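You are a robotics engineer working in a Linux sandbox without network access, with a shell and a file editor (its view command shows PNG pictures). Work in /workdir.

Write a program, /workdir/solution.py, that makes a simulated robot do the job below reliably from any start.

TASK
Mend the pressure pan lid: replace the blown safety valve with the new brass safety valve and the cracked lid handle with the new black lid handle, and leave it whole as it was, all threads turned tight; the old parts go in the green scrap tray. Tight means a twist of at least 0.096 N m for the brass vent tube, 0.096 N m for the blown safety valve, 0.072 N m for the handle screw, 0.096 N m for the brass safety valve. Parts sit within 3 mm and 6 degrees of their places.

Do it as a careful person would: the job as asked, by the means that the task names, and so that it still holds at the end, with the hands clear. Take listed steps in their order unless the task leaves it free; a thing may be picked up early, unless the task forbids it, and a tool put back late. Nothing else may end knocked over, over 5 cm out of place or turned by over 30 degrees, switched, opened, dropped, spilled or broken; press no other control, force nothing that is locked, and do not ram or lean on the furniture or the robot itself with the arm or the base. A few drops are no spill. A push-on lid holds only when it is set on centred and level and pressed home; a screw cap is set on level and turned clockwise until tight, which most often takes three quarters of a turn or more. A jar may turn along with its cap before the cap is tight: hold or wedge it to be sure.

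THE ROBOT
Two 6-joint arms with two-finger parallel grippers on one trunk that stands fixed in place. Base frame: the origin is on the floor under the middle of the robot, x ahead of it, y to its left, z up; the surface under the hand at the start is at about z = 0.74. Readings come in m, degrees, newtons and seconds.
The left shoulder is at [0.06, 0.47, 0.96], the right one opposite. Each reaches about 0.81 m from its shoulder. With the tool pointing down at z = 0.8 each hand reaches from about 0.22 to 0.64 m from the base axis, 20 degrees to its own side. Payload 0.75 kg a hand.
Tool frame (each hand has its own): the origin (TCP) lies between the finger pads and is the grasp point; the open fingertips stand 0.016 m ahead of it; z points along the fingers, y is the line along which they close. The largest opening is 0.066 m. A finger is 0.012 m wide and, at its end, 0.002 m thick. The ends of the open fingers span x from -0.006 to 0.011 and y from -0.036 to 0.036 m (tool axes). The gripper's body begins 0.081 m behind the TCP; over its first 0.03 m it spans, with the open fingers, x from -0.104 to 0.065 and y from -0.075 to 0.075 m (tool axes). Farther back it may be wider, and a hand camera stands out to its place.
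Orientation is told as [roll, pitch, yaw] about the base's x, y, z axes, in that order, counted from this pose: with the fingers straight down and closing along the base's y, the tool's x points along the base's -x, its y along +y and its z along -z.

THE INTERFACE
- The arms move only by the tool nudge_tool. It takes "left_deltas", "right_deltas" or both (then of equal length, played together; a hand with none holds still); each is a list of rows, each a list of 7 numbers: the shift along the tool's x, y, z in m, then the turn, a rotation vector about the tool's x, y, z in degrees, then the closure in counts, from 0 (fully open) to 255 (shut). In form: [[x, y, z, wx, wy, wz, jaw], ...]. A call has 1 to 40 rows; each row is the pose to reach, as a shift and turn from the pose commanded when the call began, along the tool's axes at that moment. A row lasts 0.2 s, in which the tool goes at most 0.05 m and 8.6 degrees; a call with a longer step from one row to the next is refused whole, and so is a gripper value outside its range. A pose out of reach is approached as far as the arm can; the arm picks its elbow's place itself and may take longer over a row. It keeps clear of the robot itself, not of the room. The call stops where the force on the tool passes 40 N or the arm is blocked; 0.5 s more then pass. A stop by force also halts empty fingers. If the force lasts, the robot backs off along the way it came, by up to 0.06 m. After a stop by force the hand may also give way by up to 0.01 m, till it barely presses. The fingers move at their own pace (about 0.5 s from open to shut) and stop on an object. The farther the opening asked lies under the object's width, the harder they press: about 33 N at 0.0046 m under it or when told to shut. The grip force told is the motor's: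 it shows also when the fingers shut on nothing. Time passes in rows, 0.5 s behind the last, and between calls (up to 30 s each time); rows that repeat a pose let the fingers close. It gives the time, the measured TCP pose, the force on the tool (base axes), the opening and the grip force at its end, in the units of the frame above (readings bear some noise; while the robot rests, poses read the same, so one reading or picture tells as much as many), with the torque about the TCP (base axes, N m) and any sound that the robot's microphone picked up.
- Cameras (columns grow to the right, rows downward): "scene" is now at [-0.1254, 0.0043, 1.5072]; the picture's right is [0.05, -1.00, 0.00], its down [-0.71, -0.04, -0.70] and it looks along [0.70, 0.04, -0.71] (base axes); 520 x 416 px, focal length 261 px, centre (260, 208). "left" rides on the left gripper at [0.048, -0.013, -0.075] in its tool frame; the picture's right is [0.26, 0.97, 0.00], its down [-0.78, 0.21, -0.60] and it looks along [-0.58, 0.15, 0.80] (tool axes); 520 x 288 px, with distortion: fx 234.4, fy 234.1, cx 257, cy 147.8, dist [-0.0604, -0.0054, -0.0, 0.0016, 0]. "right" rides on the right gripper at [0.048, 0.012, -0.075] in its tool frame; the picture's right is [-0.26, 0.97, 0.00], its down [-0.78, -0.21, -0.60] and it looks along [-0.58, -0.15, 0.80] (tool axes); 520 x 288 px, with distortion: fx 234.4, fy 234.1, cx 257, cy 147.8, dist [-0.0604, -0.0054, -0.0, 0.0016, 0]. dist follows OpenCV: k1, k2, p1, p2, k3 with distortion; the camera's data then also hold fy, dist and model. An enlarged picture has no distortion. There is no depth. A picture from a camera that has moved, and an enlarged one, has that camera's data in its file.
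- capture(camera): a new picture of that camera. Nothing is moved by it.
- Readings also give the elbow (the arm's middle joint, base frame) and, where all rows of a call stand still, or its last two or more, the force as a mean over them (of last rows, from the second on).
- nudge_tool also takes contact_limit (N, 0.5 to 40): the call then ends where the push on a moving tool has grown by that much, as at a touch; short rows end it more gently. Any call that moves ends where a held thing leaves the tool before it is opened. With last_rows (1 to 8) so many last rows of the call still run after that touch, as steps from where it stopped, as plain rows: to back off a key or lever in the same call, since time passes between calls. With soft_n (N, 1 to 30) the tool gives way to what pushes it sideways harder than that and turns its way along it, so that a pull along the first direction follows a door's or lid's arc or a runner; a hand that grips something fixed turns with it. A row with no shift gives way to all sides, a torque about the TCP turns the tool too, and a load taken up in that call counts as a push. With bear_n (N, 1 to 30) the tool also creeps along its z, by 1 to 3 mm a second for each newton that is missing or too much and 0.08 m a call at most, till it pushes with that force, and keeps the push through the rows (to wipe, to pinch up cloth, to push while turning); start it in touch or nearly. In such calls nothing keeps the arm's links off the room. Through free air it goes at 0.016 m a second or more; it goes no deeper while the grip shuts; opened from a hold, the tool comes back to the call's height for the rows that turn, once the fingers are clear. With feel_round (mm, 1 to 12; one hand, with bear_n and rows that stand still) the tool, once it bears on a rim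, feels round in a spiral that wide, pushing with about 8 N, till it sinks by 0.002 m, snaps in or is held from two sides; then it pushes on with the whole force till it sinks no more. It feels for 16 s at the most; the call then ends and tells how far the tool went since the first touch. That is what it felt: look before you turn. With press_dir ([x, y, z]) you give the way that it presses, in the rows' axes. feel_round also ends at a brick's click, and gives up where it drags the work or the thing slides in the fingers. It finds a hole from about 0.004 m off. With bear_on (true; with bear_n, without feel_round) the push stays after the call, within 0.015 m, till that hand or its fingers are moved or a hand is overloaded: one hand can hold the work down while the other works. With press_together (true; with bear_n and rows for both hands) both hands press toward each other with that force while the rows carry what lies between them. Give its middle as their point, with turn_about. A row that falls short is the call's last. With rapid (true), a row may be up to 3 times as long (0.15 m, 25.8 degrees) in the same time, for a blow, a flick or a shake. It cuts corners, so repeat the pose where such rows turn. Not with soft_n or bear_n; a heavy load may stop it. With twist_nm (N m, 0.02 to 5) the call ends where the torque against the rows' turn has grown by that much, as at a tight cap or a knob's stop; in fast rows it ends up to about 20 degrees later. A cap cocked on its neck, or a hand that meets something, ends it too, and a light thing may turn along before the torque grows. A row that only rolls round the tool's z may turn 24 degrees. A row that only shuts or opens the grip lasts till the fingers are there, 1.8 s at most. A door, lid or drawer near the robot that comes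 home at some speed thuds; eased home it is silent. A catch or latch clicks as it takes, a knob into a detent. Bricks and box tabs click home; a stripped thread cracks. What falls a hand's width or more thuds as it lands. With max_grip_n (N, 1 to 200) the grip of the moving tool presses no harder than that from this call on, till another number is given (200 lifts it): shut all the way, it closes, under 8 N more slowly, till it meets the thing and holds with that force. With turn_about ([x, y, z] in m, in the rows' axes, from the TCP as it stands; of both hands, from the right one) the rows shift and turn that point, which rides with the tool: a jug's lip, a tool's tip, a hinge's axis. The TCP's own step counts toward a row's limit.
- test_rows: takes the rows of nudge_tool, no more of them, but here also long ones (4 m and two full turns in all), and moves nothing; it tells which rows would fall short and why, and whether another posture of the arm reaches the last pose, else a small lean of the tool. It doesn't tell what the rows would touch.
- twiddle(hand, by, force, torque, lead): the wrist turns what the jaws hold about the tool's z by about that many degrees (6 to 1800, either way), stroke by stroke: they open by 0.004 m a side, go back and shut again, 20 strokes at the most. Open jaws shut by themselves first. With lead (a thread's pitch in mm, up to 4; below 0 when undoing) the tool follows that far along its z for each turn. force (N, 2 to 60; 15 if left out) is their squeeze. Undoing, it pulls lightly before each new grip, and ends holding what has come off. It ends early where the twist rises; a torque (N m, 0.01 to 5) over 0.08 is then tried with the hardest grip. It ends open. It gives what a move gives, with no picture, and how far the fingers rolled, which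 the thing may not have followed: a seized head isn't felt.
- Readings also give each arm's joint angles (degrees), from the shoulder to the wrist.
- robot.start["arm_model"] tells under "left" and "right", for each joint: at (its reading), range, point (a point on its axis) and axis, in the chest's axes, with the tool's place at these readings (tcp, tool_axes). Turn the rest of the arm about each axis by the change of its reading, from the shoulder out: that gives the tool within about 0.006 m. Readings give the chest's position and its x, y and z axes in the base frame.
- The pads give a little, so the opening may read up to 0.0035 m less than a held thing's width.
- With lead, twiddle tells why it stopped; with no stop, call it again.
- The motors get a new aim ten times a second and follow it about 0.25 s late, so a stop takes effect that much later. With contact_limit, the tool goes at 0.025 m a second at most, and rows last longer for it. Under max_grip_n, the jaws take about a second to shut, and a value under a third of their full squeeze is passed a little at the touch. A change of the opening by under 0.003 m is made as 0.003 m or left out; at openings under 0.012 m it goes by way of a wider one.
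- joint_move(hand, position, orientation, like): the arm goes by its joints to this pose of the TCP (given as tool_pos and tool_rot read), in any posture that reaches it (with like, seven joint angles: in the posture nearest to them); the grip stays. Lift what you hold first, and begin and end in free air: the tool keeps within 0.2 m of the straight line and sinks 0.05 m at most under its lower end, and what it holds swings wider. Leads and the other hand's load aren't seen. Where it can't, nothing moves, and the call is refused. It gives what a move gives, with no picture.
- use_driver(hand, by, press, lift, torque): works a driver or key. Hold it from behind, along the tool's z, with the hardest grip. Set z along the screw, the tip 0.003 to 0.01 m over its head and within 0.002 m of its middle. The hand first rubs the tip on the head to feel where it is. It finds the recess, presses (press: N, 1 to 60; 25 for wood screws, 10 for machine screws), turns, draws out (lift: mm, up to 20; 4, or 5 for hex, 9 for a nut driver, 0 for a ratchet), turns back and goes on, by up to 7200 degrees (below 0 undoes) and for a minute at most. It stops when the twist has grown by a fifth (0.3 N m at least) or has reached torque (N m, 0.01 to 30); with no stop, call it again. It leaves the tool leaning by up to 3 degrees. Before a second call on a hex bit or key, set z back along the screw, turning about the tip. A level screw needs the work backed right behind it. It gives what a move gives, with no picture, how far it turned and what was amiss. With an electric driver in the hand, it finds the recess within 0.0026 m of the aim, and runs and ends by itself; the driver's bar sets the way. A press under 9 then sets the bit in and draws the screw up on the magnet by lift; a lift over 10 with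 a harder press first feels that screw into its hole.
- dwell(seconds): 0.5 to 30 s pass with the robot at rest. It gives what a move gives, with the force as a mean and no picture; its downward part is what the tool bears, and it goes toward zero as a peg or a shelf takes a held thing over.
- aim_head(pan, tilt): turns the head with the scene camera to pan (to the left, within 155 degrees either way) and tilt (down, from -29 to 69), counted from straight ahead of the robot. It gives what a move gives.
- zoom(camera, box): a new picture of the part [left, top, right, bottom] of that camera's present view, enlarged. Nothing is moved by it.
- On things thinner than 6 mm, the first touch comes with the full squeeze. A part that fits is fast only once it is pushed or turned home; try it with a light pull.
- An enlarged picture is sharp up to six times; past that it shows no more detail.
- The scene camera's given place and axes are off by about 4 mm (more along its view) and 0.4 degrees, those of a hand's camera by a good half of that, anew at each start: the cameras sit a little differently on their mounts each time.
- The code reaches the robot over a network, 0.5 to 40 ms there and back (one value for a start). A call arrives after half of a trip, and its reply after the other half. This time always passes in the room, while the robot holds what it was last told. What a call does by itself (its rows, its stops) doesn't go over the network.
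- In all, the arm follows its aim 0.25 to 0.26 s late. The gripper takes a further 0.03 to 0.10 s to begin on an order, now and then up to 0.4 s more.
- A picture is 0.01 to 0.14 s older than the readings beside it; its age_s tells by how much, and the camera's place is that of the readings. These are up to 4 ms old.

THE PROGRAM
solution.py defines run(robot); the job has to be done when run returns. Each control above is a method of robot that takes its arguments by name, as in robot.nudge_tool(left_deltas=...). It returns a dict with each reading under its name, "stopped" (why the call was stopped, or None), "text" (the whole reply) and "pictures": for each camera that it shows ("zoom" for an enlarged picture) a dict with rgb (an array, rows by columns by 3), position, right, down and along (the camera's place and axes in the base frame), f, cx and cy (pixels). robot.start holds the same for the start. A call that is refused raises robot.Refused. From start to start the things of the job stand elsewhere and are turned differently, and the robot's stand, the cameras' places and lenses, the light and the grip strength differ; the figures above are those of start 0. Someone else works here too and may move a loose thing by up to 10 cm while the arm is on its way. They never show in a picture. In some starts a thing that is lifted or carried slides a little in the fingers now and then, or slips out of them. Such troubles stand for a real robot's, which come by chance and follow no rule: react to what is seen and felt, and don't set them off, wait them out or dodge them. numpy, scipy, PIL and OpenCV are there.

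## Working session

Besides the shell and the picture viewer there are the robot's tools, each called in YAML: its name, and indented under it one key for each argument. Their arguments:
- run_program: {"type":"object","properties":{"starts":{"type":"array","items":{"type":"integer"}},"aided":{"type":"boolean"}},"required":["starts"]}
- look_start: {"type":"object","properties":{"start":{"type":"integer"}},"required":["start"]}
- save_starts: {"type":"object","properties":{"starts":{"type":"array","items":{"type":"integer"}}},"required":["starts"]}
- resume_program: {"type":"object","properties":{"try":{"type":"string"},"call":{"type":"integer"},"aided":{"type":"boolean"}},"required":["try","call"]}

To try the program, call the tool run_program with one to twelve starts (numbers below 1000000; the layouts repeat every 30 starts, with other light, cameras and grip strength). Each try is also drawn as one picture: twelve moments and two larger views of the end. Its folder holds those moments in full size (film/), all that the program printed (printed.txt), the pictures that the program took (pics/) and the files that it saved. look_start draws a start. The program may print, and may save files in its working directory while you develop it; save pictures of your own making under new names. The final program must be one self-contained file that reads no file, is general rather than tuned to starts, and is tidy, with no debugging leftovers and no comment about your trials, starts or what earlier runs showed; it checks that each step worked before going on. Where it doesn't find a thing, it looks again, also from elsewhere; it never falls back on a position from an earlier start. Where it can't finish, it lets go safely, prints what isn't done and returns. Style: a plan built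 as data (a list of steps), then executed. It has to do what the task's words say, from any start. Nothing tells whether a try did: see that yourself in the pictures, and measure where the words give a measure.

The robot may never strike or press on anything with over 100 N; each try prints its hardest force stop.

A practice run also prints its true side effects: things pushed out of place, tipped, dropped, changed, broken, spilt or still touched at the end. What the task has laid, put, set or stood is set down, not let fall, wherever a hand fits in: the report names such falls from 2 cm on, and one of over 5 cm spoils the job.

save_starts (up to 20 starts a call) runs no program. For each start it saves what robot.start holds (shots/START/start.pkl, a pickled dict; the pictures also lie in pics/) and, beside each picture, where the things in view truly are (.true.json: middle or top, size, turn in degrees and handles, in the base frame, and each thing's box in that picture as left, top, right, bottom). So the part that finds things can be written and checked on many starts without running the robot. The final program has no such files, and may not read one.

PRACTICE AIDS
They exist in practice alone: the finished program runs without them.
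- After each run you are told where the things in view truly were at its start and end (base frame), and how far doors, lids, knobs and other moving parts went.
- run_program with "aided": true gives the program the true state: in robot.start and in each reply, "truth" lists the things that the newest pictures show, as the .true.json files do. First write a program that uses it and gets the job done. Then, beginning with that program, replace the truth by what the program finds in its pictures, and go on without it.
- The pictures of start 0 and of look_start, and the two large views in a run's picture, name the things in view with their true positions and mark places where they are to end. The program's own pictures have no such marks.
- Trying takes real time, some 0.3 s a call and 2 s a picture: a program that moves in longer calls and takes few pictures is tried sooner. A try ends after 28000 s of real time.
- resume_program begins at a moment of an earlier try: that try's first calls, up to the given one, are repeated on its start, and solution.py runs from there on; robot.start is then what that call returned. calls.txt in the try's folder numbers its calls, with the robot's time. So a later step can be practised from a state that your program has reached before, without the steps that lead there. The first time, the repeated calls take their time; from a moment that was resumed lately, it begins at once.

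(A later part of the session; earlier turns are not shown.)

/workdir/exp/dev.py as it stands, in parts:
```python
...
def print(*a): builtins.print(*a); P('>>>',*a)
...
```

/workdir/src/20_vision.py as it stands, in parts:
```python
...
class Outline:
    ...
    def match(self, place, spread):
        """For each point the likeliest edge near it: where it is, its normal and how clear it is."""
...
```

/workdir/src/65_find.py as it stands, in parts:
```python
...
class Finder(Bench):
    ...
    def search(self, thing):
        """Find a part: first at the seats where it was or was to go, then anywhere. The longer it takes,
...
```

```bash
cd /workdir; for s in 35 36 43 45 46 77; do echo == $s; grep -E "STEP|>>>" runs/035_start$s/log.txt | sed 's/Setback in//' | awk '{printf "%s | ", $0}' | sed -E 's/STEP ([0-9]+) [a-z ]+ t ([0-9]+)\.[0-9] real ([0-9]+)/S\1 t\2/g' | cut -c1-1500; echo; done
```

```text
== 35
#0 S0 t0 | #46 S1 t58 | #50 S2 t66 | #231 S3 t395 | #469 >>>  'undo the inner screw': the inner screw does not come out | #472 S3 t979 | #527 S4 t1104 | #580 S5 t1172 | #630 S6 t1240 | #673 S7 t1296 | #728 S8 t1391 | #776 S9 t1514 | #892 S10 t1638 | #938 S11 t1696 | #974 S12 t1784 | #1009 S13 t1830 | #1090 S14 t1921 | #1133 S15 t1973 | #1208 S16 t2065 | #1314 S17 t2195 | #1399 S18 t2393 | #1516 S19 t2621 | #1773 S20 t2909 | #2078 >>> halted; real 7202 | 

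== 36
#0 S0 t0 | #49 S1 t61 | #78 S2 t106 | #221 S3 t398 | #347 S4 t680 | #393 S5 t739 | #443 S6 t809 | #486 S7 t868 | #532 S8 t935 | #539 >>>  'undo the blown valve': the lid is not where it was | #550 S8 t965 | #598 S9 t1084 | #648 S10 t1181 | #694 S11 t1240 | #743 S12 t1338 | #774 S13 t1377 | #822 S14 t1438 | #891 S15 t1510 | #960 S16 t1590 | #1274 >>>  'stand the outer screw in its hole': the outer screw does not go into its place | #1307 S16 t2016 | #1368 >>>  'stand the outer screw in its hole': the outer screw does not go into its place | #1398 S16 t2131 | #1552 S17 t2309 | #1631 >>>  'screw the outer screw in': the left arm stopped: stopped in row 3 (left hand): the force on the tool passed its limit at 40 N (the readings are from after the stop); the commanded pose is now the measured one | #1634 S17 t2502 | #1655 S18 t2524 | #1771 S19 t2746 | #1999 S20 t2994 | #2376 >>> halted; real 7602 | 

== 43
#0 S0 t0 | #46 S1 t57 | #82 S2 t110 | #246 S3 t425 | #402 S4 t737 | #451 S5 t802 | #504 S6 t879 | #546 S7 t941 | #592 S8 t1008 | #653 S9 t1144 | #704 S10 t1238 | #748 S11 t1291 | #794 S12 t1387 | #835 S13 t1433 | #890 S14 t1492 | #956 S15 t1566 | #1379 S16 t2064 | #1444 S17 t2144 | #1495 >>>  'screw the outer screw in': the left arm stopped: stopped in row 4 (left hand): the force on the tool passed its limit at 40 N (the readings are from after the stop); the commanded pose is now the measured one | #1498 S17 t2282 | #1522 >>>  'screw the outer screw in': the left arm stopped: stopped in row 1 (left hand): the force on the tool passed its limit at 40 N (the readings are from after the stop); the commanded pose is now the measured one | #1525 S17 t2330 | #1580 S18 t2397 | #1661 S19 t2582 | #1953 S20 t2896 | #2313 >>> halted; real 7382 | 

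== 45
#0 S0 t0 | #44 S1 t60 | #48 S2 t68 | #198 S3 t350 | #423 S4 t795 | #478 S5 t866 | #529 S6 t944 | #569 S7 t999 | #614 S8 t1070 | #669 S9 t1198 | #756 S10 t1324 | #795 S11 t1371 | #842 S12 t1468 | #873 S13 t1505 | #922 S14 t1562 | #986 S15 t1631 | #1090 >>>  'stand the inner screw in its hole': the inner screw does not go into its place | #1126 S15 t1808 | #1238 S16 t1939 | #1310 S17 t2031 | #1408 S18 t2232 | #1522 S19 t2455 | #1803 S20 t2760 | #2147 >>> halted; real 6945 | 

== 46
#0 S0 t0 | #48 S1 t57 | #76 S2 t102 | #189 S3 t354 | #362 S4 t702 | #410 S5 t762 | #462 S6 t837 | #502 S7 t893 | #548 S8 t958 | #598 S9 t1086 | #697 S10 t1213 | #737 S11 t1263 | #783 S12 t1365 | #814 S13 t1403 | #864 S14 t1462 | #934 S15 t1541 | #1012 >>>  'stand the inner screw in its hole': the inner screw does not go into its place | #1043 S15 t1671 | #1129 S16 t1765 | #1297 >>>  'stand the outer screw in its hole': the outer screw does not go into its place | #1328 S16 t2021 | #1441 S17 t2167 | #1504 S18 t2331 | #1574 S19 t2506 | #1790 S20 t2750 | #2203 >>> halted; real 6990 | 

== 77
#0 S0 t0 | #45 S1 t56 | #74 S2 t93 | #237 S3 t394 | #515 >>>  'undo the inner screw': the inner screw does not come out | #518 S3 t1013 | #592 >>>  'undo the inner screw': the inner screw does not come out | #595 S3 t1172 | #653 S4 t1297 | #707 S5 t1369 | #763 S6 t1448 | #813 S7 t1519 | #858 S8 t1585 | #907 S9 t1708 | #952 S10 t1793 | #1119 S11 t1915 | #1159 S12 t2003 | #1190 S13 t2044 | #1241 S14 t2100 | #1302 S15 t2170 | #1355 S16 t2235 | #1408 S17 t2300 | #1481 S18 t2484 | #1565 S19 t2678 | #1783 S20 t2916 | #2186 >>> halted; real 7138 | 
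```

```bash
cd /workdir; awk '/STEP 2 /,/STEP 4 /' runs/035_start49/log.txt | grep -E "STEP|engage|strokes|>>>|WRENCH" | cut -c1-150 | head -90
```

```text
#69 STEP 2 undo the outer screw t 95.0 real 244
#112   engage 43 rise -0.1 wound 2159 tip [-0.1 -0.8 53. ]
#132   engage 13 rise -0.0 wound 2122 tip [ 0.4 -0.4 53.3]
#144   engage 5 rise 0.2 wound 2084 tip [ 1.1 -0.6 53.6]
#156   engage 5 rise 0.3 wound 2078 tip [-0.2 -0.2 53.6]
#168   engage 5 rise 0.4 wound 2101 tip [ 0.7  0.2 54. ]
#168   WRENCHED outer screw -1 calls 99 wound 2105 TRUE 378 49 785 y53 t0
#173   engage 5 rise 0.3 wound 2105 tip [ 1.   0.4 54.2]
#174     strokes 5 19 -19.0 xyz [376.1  47.4 794.1] F [-2.2  2.4  0.2] op 7.6 T 0.01 real 537
#175     strokes 5 38 0 xyz [375.7  47.7 794.4] F [-3.8  4.3  0. ] op 7.6 T -0.04 real 562
#182   engage 5 rise 1.2 wound 1725 tip [ 0.9 -0.1 54.5]
#183     strokes 5 19 -19.0 xyz [376.3  47.1 794.7] F [ 1.3 -0.9  0. ] op 7.6 T -0.06 real 594
#184     strokes 5 38 0 xyz [375.8  47.1 795. ] F [-0.5  1.2 -0.1] op 7.2 T -0.08 real 617
#188   engage 2 rise 1.9 wound 1345 tip [ 0.8  0.2 54.6]
#189     strokes 5 19 -19.0 xyz [376.5  46.1 795.7] F [ 0.  -0.7  0.4] op 7.6 T -0.04 real 643
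#190     strokes 5 38 0 xyz [376.2  46.6 795.8] F [ 1.6 -0.3  1.8] op 7.6 T 0.02 real 662
#194   engage 2 rise 2.7 wound 965 tip [ 0.3 -0.1 55.7]
#195     strokes 5 19 -19.0 xyz [376.5  45.8 796. ] F [-0.6 -0.2  0.2] op 7.9 T -0.10 real 686
#196     strokes 5 38 0 xyz [376.7  46.3 796.4] F [ 1.5 -1.9  1.8] op 7.6 T -0.06 real 707
#200   engage 2 rise 3.6 wound 585 tip [-0.1  0.3 56.1]
#201     strokes 5 19 -19.0 xyz [376.5  46.4 796.7] F [-1.8  2.1  2.4] op 7.6 T -0.04 real 730
#202     strokes 5 38 0 xyz [377.1  45.7 797. ] F [ 2.6 -3.8  2.2] op 7.2 T -0.09 real 749
#217   engage 13 rise 4.4 wound 205 tip [ 0.5  0.6 56.6]
#218     strokes 5 19 -19.0 xyz [377.3  46.5 798. ] F [-1.3  0.2  0.7] op 7.6 T -0.02 real 791
#219     strokes 5 38 0 xyz [378.1  45.9 799.2] F [ 3.9 -5.1 -0.8] op 7.6 T 0.00 real 812
#234   engage 13 rise 5.0 wound -174 tip [ 0.1 -0.5 55.2]
#235     strokes 5 19 -19.0 xyz [377.2  45.  794.9] F [-3.   2.6  2. ] op 7.9 T 0.04 real 854
#236     strokes 2 38 0 xyz [377.1  44.9 794.5] F [-1.9  2.1  2.8] op 7.9 T -0.02 real 865
#240 STEP 3 undo the inner screw t 405.4 real 871
#286   engage 46 rise -0.8 wound 2159 tip [ 0.6 -1.  51.4]
#298   engage 5 rise -0.4 wound 2122 tip [ 1.   0.3 51.6]
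#310   engage 5 rise -0.3 wound 2092 tip [ 0.5  0.5 51.5]
#310   WRENCHED inner screw -1 calls 70 wound 2086 TRUE 379 69 785 y-15 t0
#313   engage 3 rise -0.4 wound 2086 tip [ 0.3  0.4 51.4]
#314     strokes 5 19 -19.0 xyz [378.7  68.3 793.6] F [ 0.9 -1.6 -0.3] op 7.6 T 0.03 real 1006
#315     strokes 5 38 0 xyz [378.8  68.5 794.1] F [ 3.6 -3.3  1.7] op 7.6 T -0.07 real 1032
#338   engage 21 rise 0.3 wound 1826 tip [ 1.2 -0.2 51.7]
#339     strokes 5 19 -19.0 xyz [380.1  67.9 793. ] F [-2.7  3.1  0.2] op 7.9 T 0.03 real 1087
#340     strokes 5 38 0 xyz [380.3  67.5 794.5] F [ 0.  -0.4  0.9] op 7.2 T -0.06 real 1118
#347   engage 5 rise 1.2 wound 1516 tip [ 1.3  0.6 51.7]
#348     strokes 5 19 -19.0 xyz [380.6  67.5 793. ] F [ 4.4 -4.5  0.4] op 7.9 T -0.06 real 1155
#349     strokes 5 38 0 xyz [380.6  67.2 793.4] F [-1.3  3.   0.1] op 7.9 T -0.04 real 1185
#353   engage 2 rise 2.0 wound 1136 tip [ 2.  -0.2 53.1]
#354     strokes 5 19 -19.0 xyz [381.5  67.3 794.6] F [-0.5  1.2 -0.5] op 7.9 T -0.01 real 1223
#355     strokes 5 38 0 xyz [381.5  67.3 794.8] F [-2.8  3.4  0.3] op 7.9 T -0.01 real 1252
#359   engage 2 rise 2.9 wound 764 tip [ 1.8  0.4 54.4]
#360     strokes 5 19 -19.0 xyz [381.5  66.6 795.2] F [-3.4  4.1  0.8] op 7.9 T -0.06 real 1286
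#361     strokes 5 38 0 xyz [382.9  66.5 795.6] F [ 5.3 -4.5  0.4] op 7.9 T -0.03 real 1314
#365   engage 2 rise 3.7 wound 384 tip [ 1.5  0.2 54.9]
#366     strokes 5 19 -19.0 xyz [382.   67.  795.5] F [-1.   1.5  0.2] op 7.6 T 0.01 real 1352
#367     strokes 5 38 0 xyz [381.9  67.3 795.2] F [ 1.5  0.3 -0.3] op 7.9 T 0.03 real 1377
#371   engage 2 rise 4.2 wound 4 tip [ 1.  -0.2 54.9]
#372     strokes 5 19 -19.0 xyz [382.4  66.3 795.5] F [ 2.3 -2.   0.7] op 7.9 T -0.03 real 1407
#373     strokes 5 38 0 xyz [381.9  67.  795.3] F [ 3.8 -2.4  1.7] op 7.9 T 0.03 real 1434
#377   engage 2 rise 4.3 wound -237 tip [ 1.7  0.2 55.1]
#378     strokes 5 19 -19.0 xyz [381.7  67.3 795.6] F [ 0.4 -0.7  0.1] op 7.9 T 0.03 real 1466
#379     strokes 5 38 0 xyz [381.8  67.3 795.8] F [-3.9  4.4  0.1] op 7.9 T -0.05 real 1492
#383   engage 2 rise 4.2 wound -297 tip [ 1.2 -0.1 55.2]
#384     strokes 5 19 -19.0 xyz [381.9  67.4 795.3] F [0.5 0.5 0.1] op 7.9 T -0.00 real 1519
#385     strokes 5 38 0 xyz [382.3  66.9 795.4] F [-1.9  3.3 -0.6] op 7.9 T -0.08 real 1543
#389   engage 2 rise 4.3 wound -243 tip [ 0.3 -0.2 55. ]
#390     strokes 5 19 -19.0 xyz [382.1  66.8 795.5] F [-0.3  2.3 -0.2] op 7.9 T -0.03 real 1571
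#391     strokes 5 38 0 xyz [381.4  66.5 795.2] F [-0.7  1.1  0. ] op 7.9 T 0.02 real 1591
#395   engage 2 rise 4.5 wound -287 tip [ 1.3 -0.1 54.3]
#396     strokes 5 19 -19.0 xyz [381.3  67.2 795.3] F [-2.7  4.3 -0.1] op 7.6 T -0.04 real 1623
#397     strokes 5 38 0 xyz [382.5  66.9 795.5] F [ 0.8  0.1 -0.6] op 7.9 T 0.01 real 1649
#401   engage 2 rise 4.1 wound -372 tip [ 0.7 -1.  54.8]
#402     strokes 5 19 -19.0 xyz [382.1  66.8 795.3] F [-1.4  2.8 -0.5] op 7.9 T -0.00 real 1679
#403     strokes 5 38 0 xyz [382.   66.8 795.5] F [0.3 1.4 0.4] op 7.9 T -0.05 real 1704
#407   engage 2 rise 4.2 wound -203 tip [ 2.2  0.2 54.9]
#408     strokes 5 19 -19.0 xyz [381.8  66.8 795.2] F [ 1.1 -0.3  0.6] op 7.9 T -0.01 real 1734
#409     strokes 5 38 0 xyz [381.5  66.7 795.5] F [-2.9  3.7 -0.4] op 7.9 T 0.04 real 1759
#417   engage 6 rise 4.1 wound -241 tip [ 1.6  0.2 54.8]
#418     strokes 5 19 -19.0 xyz [379.9  68.6 796. ] F [-1.9  2.2  0.4] op 7.9 T 0.02 real 1790
#419     strokes 5 38 0 xyz [379.7  68.9 796.3] F [-3.   3.6  0. ] op 7.9 T -0.07 real 1814
#427   engage 6 rise 4.3 wound -179 tip [ 1.2  0.2 55.6]
#428     strokes 5 19 -19.0 xyz [380.9  68.  796.8] F [ 3.4 -3.8 -0.3] op 7.6 T -0.01 real 1850
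#429     strokes 5 38 0 xyz [382.   67.8 798.8] F [ 1.7 -0.3 -0.7] op 7.9 T -0.03 real 1878
#448   engage 17 rise 4.1 wound -290 tip [ 1.   0.2 54.5]
#449     strokes 5 19 -19.0 xyz [382.3  67.4 795.8] F [-1.4  2.  -0.9] op 7.9 T -0.02 real 1929
#450     strokes 5 38 0 xyz [382.3  67.9 796.3] F [ 2.7 -1.9  0.6] op 7.9 T -0.00 real 1956
#470   engage 18 rise 4.2 wound -196 tip [ 1.  -0.4 55.4]
#471     strokes 5 19 -19.0 xyz [384.9  67.9 798.1] F [-0.9  1.6 -0.1] op 7.6 T -0.05 real 2007
#472     strokes 5 38 0 xyz [385.5  67.2 798.8] F [ 2.3 -1.3  0.4] op 7.6 T 0.01 real 2032
#474 >>> Setback in 'undo the inner screw': the inner screw does not come out
#477 STEP 3 undo the inner screw t 982.2 real 2038
#492   engage 15 rise 4.2 wound -227 tip [ 1.2 -0.4 54.2]
#493     strokes 5 19 -19.0 xyz [384.7  69.4 792.8] F [-0.1  0.9  3.5] op 7.9 T -0.00 real 2084
#494     strokes 5 38 0 xyz [386.   70.1 791.9] F [-4.4  5.7  0.6] op 7.9 T -0.01 real 2121
#505   engage 9 rise 4.0 wound -255 tip [ 1.4  0.2 53.3]
```

```bash
cd /workdir; grep "^SCREW" /tmp/w/src_030/30_models.py src/30_models.py; cat > /tmp/w/r1.py <<'E'
import re,glob,sys,numpy as np
for b in sys.argv[1:]:
  for f in sorted(glob.glob(f'/workdir/runs/{b}_*/log.txt')):
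    step=None; D={}
    for l in open(f):
        m=re.match(r'#\d+ STEP (\d+)',l)
        if m: step=int(m[1])
        m=re.search(r'engage \d+ rise (\S+) wound (\S+)',l)
        if m: D.setdefault(step,[]).append((float(m[1]),int(m[2])))
    out=f.split('/')[-2]
    for s in (2,3):
        if s in D:
            a=np.array(D[s]); out+='  S%d seat %5.1f loose %4.1f'%(s,np.mean(a[:2,0]),np.mean(a[a[:,1]<=max(0,a[:,1].min()),0]))
    for s in (17,18):
        if s in D: out+='  S%d first %4.1f n%2d'%(s,D[s][0][0],len(D[s]))
    for s in (19,20):
        if s in D: out+='  S%d end %4.1f n%2d'%(s,np.mean(np.array(D[s])[-3:,0]),len(D[s]))
    print(out)
E
python3 /tmp/w/r1.py 030 035
```

```text
/tmp/w/src_030/30_models.py:SCREW = [lathe([(4.5, 0), (4.5, 2.8), (3.64, 4)]), Ring(0, 0, 4, 2.75), lathe([(2, -18), (2.5, -17.3), (2.5, 0)], fold=60, weight=2)]
src/30_models.py:SCREW = [lathe([(4.6, 0), (4.6, 2.8), (3.72, 4)]), Ring(0, 0, 4, 2.8), lathe([(2, -18), (2.5, -17.3), (2.5, 0)], fold=60, weight=2)]
030_start16  S2 seat   0.5 loose  5.5  S3 seat   0.4 loose  5.8
030_start30  S2 seat   0.8 loose  5.7  S3 seat   0.6 loose  5.3
030_start31  S2 seat   0.8 loose  5.5  S3 seat   0.4 loose  5.6
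030_start32  S2 seat   0.3 loose  5.3  S3 seat   0.3 loose  5.1  S17 first  5.8 n 7  S18 first  5.8 n 6  S19 end  0.9 n10  S20 end  0.5 n 9
030_start33  S2 seat   0.8 loose  5.3  S3 seat   0.5 loose  5.4  S17 first  6.5 n 1
030_start34  S2 seat   0.6 loose  5.3  S3 seat   0.3 loose  5.1
030_start37  S2 seat   0.3 loose  5.3  S3 seat   0.2 loose  5.0  S17 first  5.6 n 7  S18 first  5.5 n 6  S19 end  0.5 n10  S20 end  0.1 n23
030_start41  S2 seat   0.6 loose  5.8  S3 seat   0.6 loose  5.4
030_start42  S2 seat   0.5 loose  5.4  S3 seat   0.5 loose  5.5
030_start47  S2 seat   0.6 loose  5.5  S3 seat   0.3 loose  5.3
030_start48  S2 seat   0.5 loose  5.4  S3 seat   0.4 loose  5.2
030_start8  S2 seat   0.5 loose  5.7  S3 seat   0.4 loose  5.3  S17 first  5.8 n 6  S18 first  6.1 n 6  S19 end  1.3 n 7  S20 end  0.9 n18
035_start35  S2 seat   0.2 loose  5.1  S3 seat  -0.6 loose  4.2  S17 first  5.5 n 6  S18 first  4.5 n 6  S19 end  0.0 n14  S20 end  0.3 n16
035_start36  S2 seat  -0.2 loose  4.8  S3 seat  -0.7 loose  4.5  S17 first  4.9 n 6  S18 first  4.0 n 6  S19 end -0.5 n12  S20 end -0.1 n17
035_start38  S2 seat  -0.1 loose  4.9  S3 seat  -0.6 loose  3.8
035_start39  S2 seat   0.2 loose  5.3  S3 seat  -1.0 loose  3.5
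035_start40  S2 seat   0.1 loose  5.1  S3 seat  -0.8 loose  4.0
035_start43  S2 seat  -0.2 loose  5.0  S3 seat  -0.5 loose  4.7  S17 first  4.8 n 6  S18 first  4.5 n 6  S19 end -0.2 n12  S20 end  0.1 n17
035_start44  S2 seat  -0.2 loose  4.7  S3 seat  -0.7 loose  4.0
035_start45  S2 seat   0.2 loose  5.0  S3 seat  -0.6 loose  4.4  S17 first  4.7 n 6  S18 first  4.6 n 6  S19 end -0.1 n12  S20 end  0.1 n19
035_start46  S2 seat  -0.2 loose  4.9  S3 seat  -0.8 loose  4.4  S17 first  4.8 n 6  S18 first  4.3 n 6  S19 end -0.4 n13  S20 end -0.0 n21
035_start49  S2 seat  -0.1 loose  5.0  S3 seat  -0.6 loose  4.1
035_start63  S2 seat   0.1 loose  5.2  S3 seat  -0.8 loose  3.8
035_start77  S2 seat   0.1 loose  5.0  S3 seat  -0.8 loose  4.0  S17 first  4.7 n 6  S18 first  4.4 n 6  S19 end -0.6 n12  S20 end  0.2 n17
```

```bash
cd /workdir; awk '/STEP 19 /,/halted/' runs/035_start77/log.txt | grep -E "STEP|engage|strokes|>>>|WRENCH|turn_bet|pace|roll.*twist" | cut -c1-130 | sed -E 's/ +/ /g' | head -120
```

```text
#1565 STEP 19 tighten the inner screw t 2678.4 real 5153
#1570 engage 5 rise -0.1 wound 2052 tip [ 0.5 0.6 52.1]
#1574 roll 38.0 {'twist_nm': 0.2} q -63.1 T 0.077 op 7.8
#1582 engage 5 rise -0.1 wound 2089 tip [ 1.8 0.5 52.4]
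#1582 turn_between 39.0
#1586 roll 38.0 {'twist_nm': 0.2} q -63.8 T 0.048 op 7.3
#1601 engage 12 rise -0.4 wound 2128 tip [ 1.9 1.1 52.2]
#1601 turn_between 36.0
#1605 roll 38.0 {'twist_nm': 0.2} q -63.2 T 0.079 op 7.8
#1613 engage 5 rise -0.4 wound 2164 tip [ 0.8 0.5 52. ]
#1613 turn_between 39.0
#1617 roll 38.0 {'twist_nm': 0.2} q -62.9 T 0.075 op 7.9
#1631 engage 11 rise -0.5 wound 2203 tip [ 1.5 0.4 52.4]
#1631 turn_between 39.0
#1635 roll 38.0 {'twist_nm': 0.2} q -62.4 T 0.021 op 7.5
#1658 engage 20 rise -0.9 wound 2242 tip [ 0.7 -1.5 52.7]
#1658 turn_between 36.0
#1662 roll 38.0 {'twist_nm': 0.2} q -61.7 T 0.135 op 7.3
#1682 engage 17 rise -0.6 wound 2278 tip [ 0.9 0. 52. ]
#1682 turn_between 18.0
#1686 roll 38.0 {'twist_nm': 0.2} q -62.8 T 0.116 op 7.8
#1719 engage 30 rise -0.9 wound 2296 tip [ 0.9 -1. 52.1]
#1719 turn_between 1.0
#1723 roll 38.0 {'twist_nm': 0.2} q -62.6 T 0.140 op 7.3
#1731 engage 5 rise -0.7 wound 2297 tip [ 1. -1. 52.]
#1731 turn_between 2.0
#1735 roll 38.0 {'twist_nm': 0.2} q -62.1 T 0.141 op 7.8
#1743 engage 5 rise -0.5 wound 2298 tip [ 0.1 -0.5 52. ]
#1743 turn_between 2.0
#1747 roll 38.0 {'twist_nm': 0.2} q -63.8 T 0.108 op 7.6
#1769 engage 19 rise -0.7 wound 2301 tip [ 1.2 1.3 52.2]
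#1769 turn_between 3.0
#1773 roll 38.0 {'twist_nm': 0.2} q -63.3 T 0.086 op 7.3
#1781 engage 5 rise -0.5 wound 2304 tip [ 1.5 0.6 52.1]
#1781 turn_between 1.0
#1781 WRENCHED inner screw 1 calls 216 wound 2268 TRUE 379 49 785 y-50 t0
#1783 STEP 20 tighten the outer screw t 2916.7 real 5792
#1814 engage 31 rise 0.8 wound 2052 tip [ 1.2 0.6 53.8]
#1818 roll 38.0 {'twist_nm': 0.2} q -68.0 T 0.068 op 7.3
#1845 engage 24 rise 0.9 wound 2089 tip [-0.6 0.3 53.9]
#1845 turn_between 34.0
#1849 roll 38.0 {'twist_nm': 0.2} q -65.8 T 0.071 op 7.3
#1901 engage 49 rise 0.8 wound 2124 tip [ 0.7 1.2 53.8]
#1901 turn_between 27.0
#1905 roll 38.0 {'twist_nm': 0.2} q -65.0 T 0.044 op 7.5
#1937 engage 29 rise 0.7 wound 2151 tip [ 0.6 0.5 53.9]
#1937 turn_between 13.0
#1941 roll 38.0 {'twist_nm': 0.2} q -62.7 T 0.049 op 7.5
#1959 engage 15 rise 0.5 wound 2163 tip [ 0.9 0.8 53.8]
#1959 turn_between 36.0
#1963 roll 38.0 {'twist_nm': 0.2} q -62.2 T 0.028 op 7.3
#1982 engage 16 rise 0.3 wound 2199 tip [ 0.7 0.9 54.1]
#1982 turn_between 21.0
#1986 roll 38.0 {'twist_nm': 0.2} q -61.6 T -0.018 op 7.3
#1994 engage 5 rise 0.3 wound 2221 tip [-0.8 0.2 54.3]
#1994 turn_between -45.0
#1998 roll 38.0 {'twist_nm': 0.2} q -61.5 T 0.024 op 7.3
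#2026 engage 25 rise 0.3 wound 2266 tip [-0.5 -0.4 53.8]
#2026 turn_between 40.0
#2030 roll 38.0 {'twist_nm': 0.2} q -59.8 T 0.142 op 7.5
#2049 engage 16 rise 0.2 wound 2305 tip [-0.5 -0.7 53.9]
#2049 turn_between 34.0
#2053 roll 38.0 {'twist_nm': 0.2} q -60.6 T 0.155 op 7.5
#2067 engage 11 rise 0.2 wound 2339 tip [ 0.6 1.1 53.7]
#2067 turn_between 3.0
#2071 roll 38.0 {'twist_nm': 0.2} q -61.1 T 0.214 op 7.5
#2091 engage 17 rise 0.1 wound 2342 tip [-0.3 0.4 53.8]
#2091 turn_between 0.0
#2095 roll 38.0 {'twist_nm': 0.2} q -58.3 T 0.127 op 7.3
#2124 engage 26 rise 0.2 wound 2342 tip [ 0.5 -0. 54.1]
#2124 turn_between 0.0
#2128 roll 38.0 {'twist_nm': 0.2} q -59.6 T 0.139 op 7.5
#2136 engage 5 rise 0.3 wound 2342 tip [-0.3 0.6 53.9]
#2136 turn_between -30.0
#2140 roll 38.0 {'twist_nm': 0.2} q -59.6 T 0.131 op 7.5
#2148 engage 5 rise 0.3 wound 2402 tip [-0.3 -0.5 53.9]
#2148 turn_between 0.0
#2152 roll 38.0 {'twist_nm': 0.2} q -58.8 T 0.124 op 7.3
#2160 engage 5 rise 0.3 wound 2402 tip [ 0.7 -0. 54.1]
#2160 turn_between -1.0
#2164 roll 38.0 {'twist_nm': 0.2} q -58.5 T 0.186 op 7.5
#2172 engage 5 rise 0.1 wound 2401 tip [-0.2 -1.1 54.2]
#2172 turn_between 3.0
#2176 roll 38.0 {'twist_nm': 0.2} q -59.3 T 0.053 op 7.3
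#2184 engage 5 rise 0.3 wound 2405 tip [ 0.2 -1.1 54.3]
#2184 turn_between -3.0
#2184 WRENCHED outer screw 1 calls 401 wound 2364 TRUE 395 16 785 y-170 t0
#2186 >>> halted; real 7138
```

```bash
cd /workdir; wc -l src/*.py; cat src/80_job.py
```

```text
   208 src/10_geom.py
   286 src/20_vision.py
    73 src/30_models.py
   407 src/40_arm.py
   141 src/50_things.py
   221 src/60_bench.py
   233 src/65_find.py
   437 src/70_handling.py
   295 src/80_job.py
    63 src/90_plan.py
  2364 total


# ---------------------------------------------------------------- the steps of the job

TWIST = 0.2


def slots(view, head):
    """For each degree of a quarter turn, how clearly a picture shows the cross in a screw's head turned so far."""
    points = np.array([carry(head @ spin(angle), SLOT) for angle in range(360)])
    tone = tone_of(view.read(view.smooth, view.project(points).reshape(360, -1, 2))).reshape(*points.shape).mean(-1)
    return np.sqrt(np.abs((tone[:, 1] - tone[:, 0]).mean(2))).reshape(4, 90, 2).mean((0, 2))


def turn_between(before, after):
    """How far a screw has turned clockwise between two such looks, within a quarter turn."""
    return wrap(np.argmax([before ** 6 @ np.roll(after, angle) ** 6 for angle in range(90)]), 90)


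class Job(Hands):
    """Each step first sees what is left of it to do, so that it can be tried again."""

    home = None

    def survey(self):
        for arm in self.arms:
            if not arm.calibrated:
                arm.calibrate()
        for base in self.bases:
            if base.seat is None:
                self.locate(base)
        self.map_table()
        self.visit(self.left, self.tray)
        if self.things["new valve"] not in self.known():
            self.search(self.things["new valve"])

    def empty_hands(self):
        for arm in self.arms:
            thing = self.held(arm)
            if thing:
                self.set_down(arm, thing)
            if arm.height() < TABLE + 0.1:
                arm.bear()
                self.withdraw(arm, max(arm.opening + 6 * MM, 0.014) if arm.jaw == SHUT else None)

    def recover(self):
        """After a setback: free the hands, and find what has gone astray."""
        for arm in self.arms:
            arm.shunned += [arm.place] if arm.height() < TABLE + 0.1 else []
        self.empty_hands()
        for base in self.bases:
            if base.lost:
                self.regain(base)
        for thing in self.things.values():
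            if thing.lost:
                self.search(thing)
        if self.home is not None and self.beyond(self.lid.place) > 0.035:
            self.pull_in()

    def regain(self, base):
        """Find a tray or the lid anew, and then each loose part on it by itself."""
        loose = [thing for thing in self.whole(base)[0] if thing.wound <= 0]
        self.locate(base)
        for thing in loose:
            thing.seen, thing.lost, thing.hints = False, True, [(base, thing.seat)]

    def beyond(self, place):
        """How far the lid's threads lie too far out for an upright left hand, with the lid at a place."""
        return max(self.left.distance(carry(place, post.seat[:3, 3])) for post in (OUTER, VENT)) - 0.52

    def pull_in(self):
        """Slide the lid to where the left hand can stand upright over its screws."""
        arm, lid = self.left, self.lid
        self.visit(arm, lid)
        self.home = lid.place if self.home is None else self.home

        def cost(place):
            far = self.right.distance(carry(place, (0.175, 0, 0))) - 0.58
            return (gap(place, lid.place)[0] / 0.1 + (gap(place, lid.place)[1] / 30) ** 2
                    + (max(self.beyond(place), 0) / 0.01) ** 2 + (max(far, 0) / 0.04) ** 2)

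        if self.beyond(lid.place) > 0.018:
            options = [shift(x * MM, y * MM) @ lid.place @ spin(turned)
                       for x, y, turned in product(range(-160, 21, 10), range(-60, 161, 10), range(-24, 25, 8))]
            self.drag_lid(next(place for place in sorted(options, key=cost) if self.can_slide(place)))
            if self.beyond(lid.place) > 0.035:
                raise Trouble("the lid is still too far away")

    def put_back(self):
        """Slide the lid to where it stood."""
        distance, angle = gap(self.lid.place, self.home)
        if (distance > 0.015 or angle > 8) and self.can_slide(self.home):
            self.drag_lid(self.home)

    def store(self, part, side, tray):
        """Set a part down in a tray, the same way up as it is."""
        arm, tray, kind = getattr(self, side), self.things[tray], part.kind
        if part.holder is not tray:
            self.undo(part)
            rests = [rest for rest in kind.rests if abs(rest[2, 2] - part.place[2, 2]) < 0.55]
            seats = [seat for rest in rests for seat in self.free_seats(part, tray, rest, [arm])]
            self.bring(part, arm, Spot(tray, [seat @ spin(angle) for seat in seats for angle in kind.spins]))

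    def shelve(self, part):
        """Stand a screw in the rack."""
        if part.holder is not self.tray or part.seat[2, 2] < 0.95:
            self.undo(part)
            self.bring(part, self.left, self.rack(part))

    def mount(self, part):
        """Put the handle on the lid's studs, or the guard on the handle. What lies over it has to come off first."""
        handle, guard = self.things["new handle"], self.things["guard"]
        screws = [thing for thing in self.known() if thing.kind is SCREWS and thing.holder is self.lid]
        if part is guard:
            self.mount(handle)
        for attempt in range(4):
            if self.misfit(part) < (1.3 + 0.3 * attempt if part is guard else 3.0) * MM:
                return
            if part is guard and self.misfit(part) < 9 * MM:
                self.straighten(self.left, part)
            else:
                for screw in screws:
                    self.shelve(screw)
                if part is handle and guard.holder is self.lid:
                    self.store(guard, "left", "repair tray")
                self.bring(part, self.left, Spot(self.lid, [np.eye(4)], 0.0 if part is guard else STUDS))
            self.examine(self.left, self.lid, part.focus)
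        raise Trouble(f"the {part.name} does not sit in its place")

    def stands(self, part, within=3 * MM):
        """Whether a screw or valve is in its hole."""
        if not part.post or part.holder is not self.lid:
            return False
        length = part.kind.thread.length
        return (np.linalg.norm((part.seat - part.post.seat)[:2, 3]) < within and part.seat[2, 2] > 0.97
                and part.rise < length + min(0.6 * (-part.kind.foot[2] - length), 3.5 * MM))

    def insert(self, part):
        """Stand a screw or valve straight in its hole, on the start of its thread."""
        thread, plates = part.kind.thread, [self.things[name] for name in ("new handle", "guard") if part.kind is SCREWS]
        seats = [shift(0, 0, thread.length) @ part.post.seat @ spin(heading) for heading in range(0, 360, 30)]
        for _ in range(4):
            if self.stands(part, 3 * MM if part.wound > 0 else min(0.9 + 0.25 * part.tries, 3) * MM):
                return
            if plates:
                self.mount(plates[-1])
            self.bring(part, self.left, Spot(self.lid, seats, -part.kind.foot[2] - thread.length, plates))
            part.tries += 1
        raise Trouble(f"the {part.name} does not stand in its hole")

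    # ------------------------------------------------------------ turning

    def engage(self, part, sign):
        """Have the open fingers round a screw or valve. Gives the roll at which to grip it for a stroke.
        A screw's head is so flat that the fingertips have to rest on the guard while it is near its seat."""
        arm, post, thread = self.left, part.post, part.kind.thread
        slacks = [((0.6 * MM, 0.6 * MM, 1.5 * MM), (2, 2, 13 if thread.period else 0.1))]
        wide = thread.opening + 7 * MM

        def hover():
            return np.clip(0.6 * (part.rise - (1.6 if sign > 0 else 0.7) * MM), 0, 2 * MM)

        def tool():
            return self.lid.place @ pose((part.seat - post.seat)[:3, 3] * (1, 1, 0) + hover() * UP) @ post.tool

        if gap(arm.place, tool())[0] > 8 * MM:
            self.approach(arm, part, tool, wide, slacks)
        for attempt in range(7):
            resting = not thread.period and hover() < 0.3 * MM
            if resting:
                arm.sink(carry(tool(), TIP)[2] - 1.2 * MM)
                arm.bear(post.rest)
            view = self.examine(arm, part, slacks=slacks)[-1]
            miss = arm.miss(tool(), TIP)
            aside, high = np.linalg.norm(miss[:2]), abs(miss[2]) > thread.leeway * (1.5 if resting else 1.1) + 0.1 * MM * attempt
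            if aside < thread.leeway * (1 + 0.15 * attempt) and not high and abs(miss[5]) < 3:
                break
            if aside > 3 * MM or high and resting:
                arm.grip(wide)
                arm.plumb(carry(tool(), TIP)[2] + 4 * MM)
                arm.settle(shift(0, 0, 3 * MM) @ tool())
                self.descend(arm, tool())
            elif high:
                arm.plumb(carry(tool(), TIP)[2])
            arm.line_up(tool(), within=0.45 * thread.leeway)
        else:
            raise Trouble(f"the fingers do not get round the {part.name}")
        arm.set_jaw(thread.opening)
        if thread.period:
            start = -0.4 * sign * post.half
            return start + wrap(yaw_of(arm.place) - yaw_of(part.place) - start, thread.period)
        part.slots = slots(view, pose(carry(part.place, (0, 0, 4 * MM)), self.lid.place[:3, :3]))
        return -sign * post.half

    def wind(self, part, degrees):
        """Note that a part has been turned clockwise by so much."""
        thread = part.kind.thread
        rise = np.clip(part.rise - degrees / 360 * thread.pitch, 0, thread.length)
        part.seat = shift(0, 0, rise) @ part.post.seat @ spin(yaw_of(part.seat) - degrees)
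        part.wound += degrees
        self.lid.stray = NUDGED

    def grips_it(self, part):
        return -2.6 * MM < self.left.opening - part.kind.thread.width < 3 * MM

    def let_go(self, part):
        """Open the fingers and roll back to the middle of the stroke."""
        self.left.grip(part.kind.thread.opening)
        self.left.roll(wrap(yaw_of(self.left.place) - yaw_of(self.lid.place @ part.post.tool)))

    def spin_to(self, part, sign, goal):
        """Turn a part that runs easily till `wound` has come to a goal. The part's height keeps that count honest.
        Tells whether it got there."""
        arm, half, thread, idle = self.left, part.post.half, part.kind.thread, 0.0
        for _ in range(int(abs(goal - part.wound) / (10 * half)) + 4):
            if sign * (goal - part.wound) <= 0 or sign > 0 and idle > 600 and part.rise > thread.length - MM:
                break
            start = self.engage(part, sign)
            seen = 360 * (thread.length + 0.3 * MM - part.rise + sign * 0.6 * MM) / thread.pitch
            if sign > 0 or seen > 0:
                idle += max(part.wound - seen, 0.0)
                part.wound = sign * min(sign * part.wound, sign * seen)
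            rolled = 0.0
            for _ in range(2):
                count = int(np.clip(np.ceil(sign * (goal - part.wound) / (2 * half)), 1, 4 if thread.period else 5))
                starts = [start] + [-sign * half] * (count - 1)
                sound = not arm.strokes([angle - rolled for angle in starts], sign * half - rolled) and self.grips_it(part)
                if sound or sign > 0:
                    self.wind(part, sum(sign * half - angle for angle in starts))
                if not sound or sign * (goal - part.wound) <= 0:
                    break
                start, rolled = -sign * half, sign * half
            self.let_go(part)
        return sign * (goal - part.wound) <= 0

    def wrench(self, part, sign, needed):
        """Slow strokes with the lid pressed down: clockwise till so many have met the part's seat, the other way
        till so many have turned it. At its seat a valve stops the wrist or takes the lid along, and a screw
        stays behind in the fingers."""
        arm, post, thread = self.left, part.post, part.kind.thread
        start, count = self.engage(part, sign), 0
        for _ in range(int(700 / post.half)):
            heading, before, touching = yaw_of(self.lid.place), part.slots, arm.touching
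            arm.roll(start)
            arm.grip(0.0)
            sound, stopped, rolled = self.grips_it(part), None, 0.0
            if sound:
                arm.bear(thread.press)
                rolled = yaw_of(arm.place)
                stopped = arm.roll(sign * post.half - start, pace=5.0, **(dict(twist_nm=TWIST) if sign > 0 else {}))
                sound, rolled = self.grips_it(part), wrap(rolled - yaw_of(arm.place))
                self.wind(part, rolled)
                arm.bear(post.rest if touching else 0)
            self.let_go(part)
            self.lid.stray = (2 * MM, 0.5 * post.half)
            start = self.engage(part, sign)
            if thread.period:
                turned = rolled - wrap(heading - yaw_of(self.lid.place))
                stuck = stopped or abs(rolled - turned) > 8
            else:
                turned = sign * (wrap(sign * turn_between(before, part.slots) - 20, 90) + 20)
                stuck = abs(turned) < (6 if sign > 0 else 20)
            part.wound += turned - rolled
            if sound:
                count = count + 1 if bool(stuck) == (sign > 0) else max(count - 2, 0)
            if count == needed:
                return
        raise Trouble(f"the {part.name} does not {'get tight' if sign > 0 else 'come loose'}")

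    def undo(self, part):
        """Unscrew a part till it stands loose in its hole."""
        if self.stands(part) and part.wound > -0.1 * part.full - 220:
            if part.wound > part.full - 270:
                self.wrench(part, -1, 1 if part.kind.thread.period else 2)
            if not self.spin_to(part, -1, -0.1 * part.full - 220):
                raise Trouble(f"the {part.name} does not come out")
            self.withdraw(self.left, part.kind.thread.opening)

    def run_down(self, part):
        """Screw a part in till shortly before its seat. One that doesn't catch its thread has to come out again."""
        self.insert(part)
        if not self.spin_to(part, 1, part.full - 130):
            if part.rise > part.kind.thread.length - MM:
                self.shelve(part)
            raise Trouble(f"the {part.name} does not go in")

    def tighten(self, part):
        """Turn a part on till it is tight on its seat. One that sticks before its seat has to come out again."""
        self.run_down(part)
        self.wrench(part, 1, 2 if part.kind.thread.period else 5)
        if part.rise > 2 * MM:
            self.shelve(part)
            raise Trouble(f"the {part.name} stuck before its seat")
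        part.seat, part.wound = part.post.seat @ spin(yaw_of(part.seat)), part.full
        self.withdraw(self.left, part.kind.thread.opening)
```

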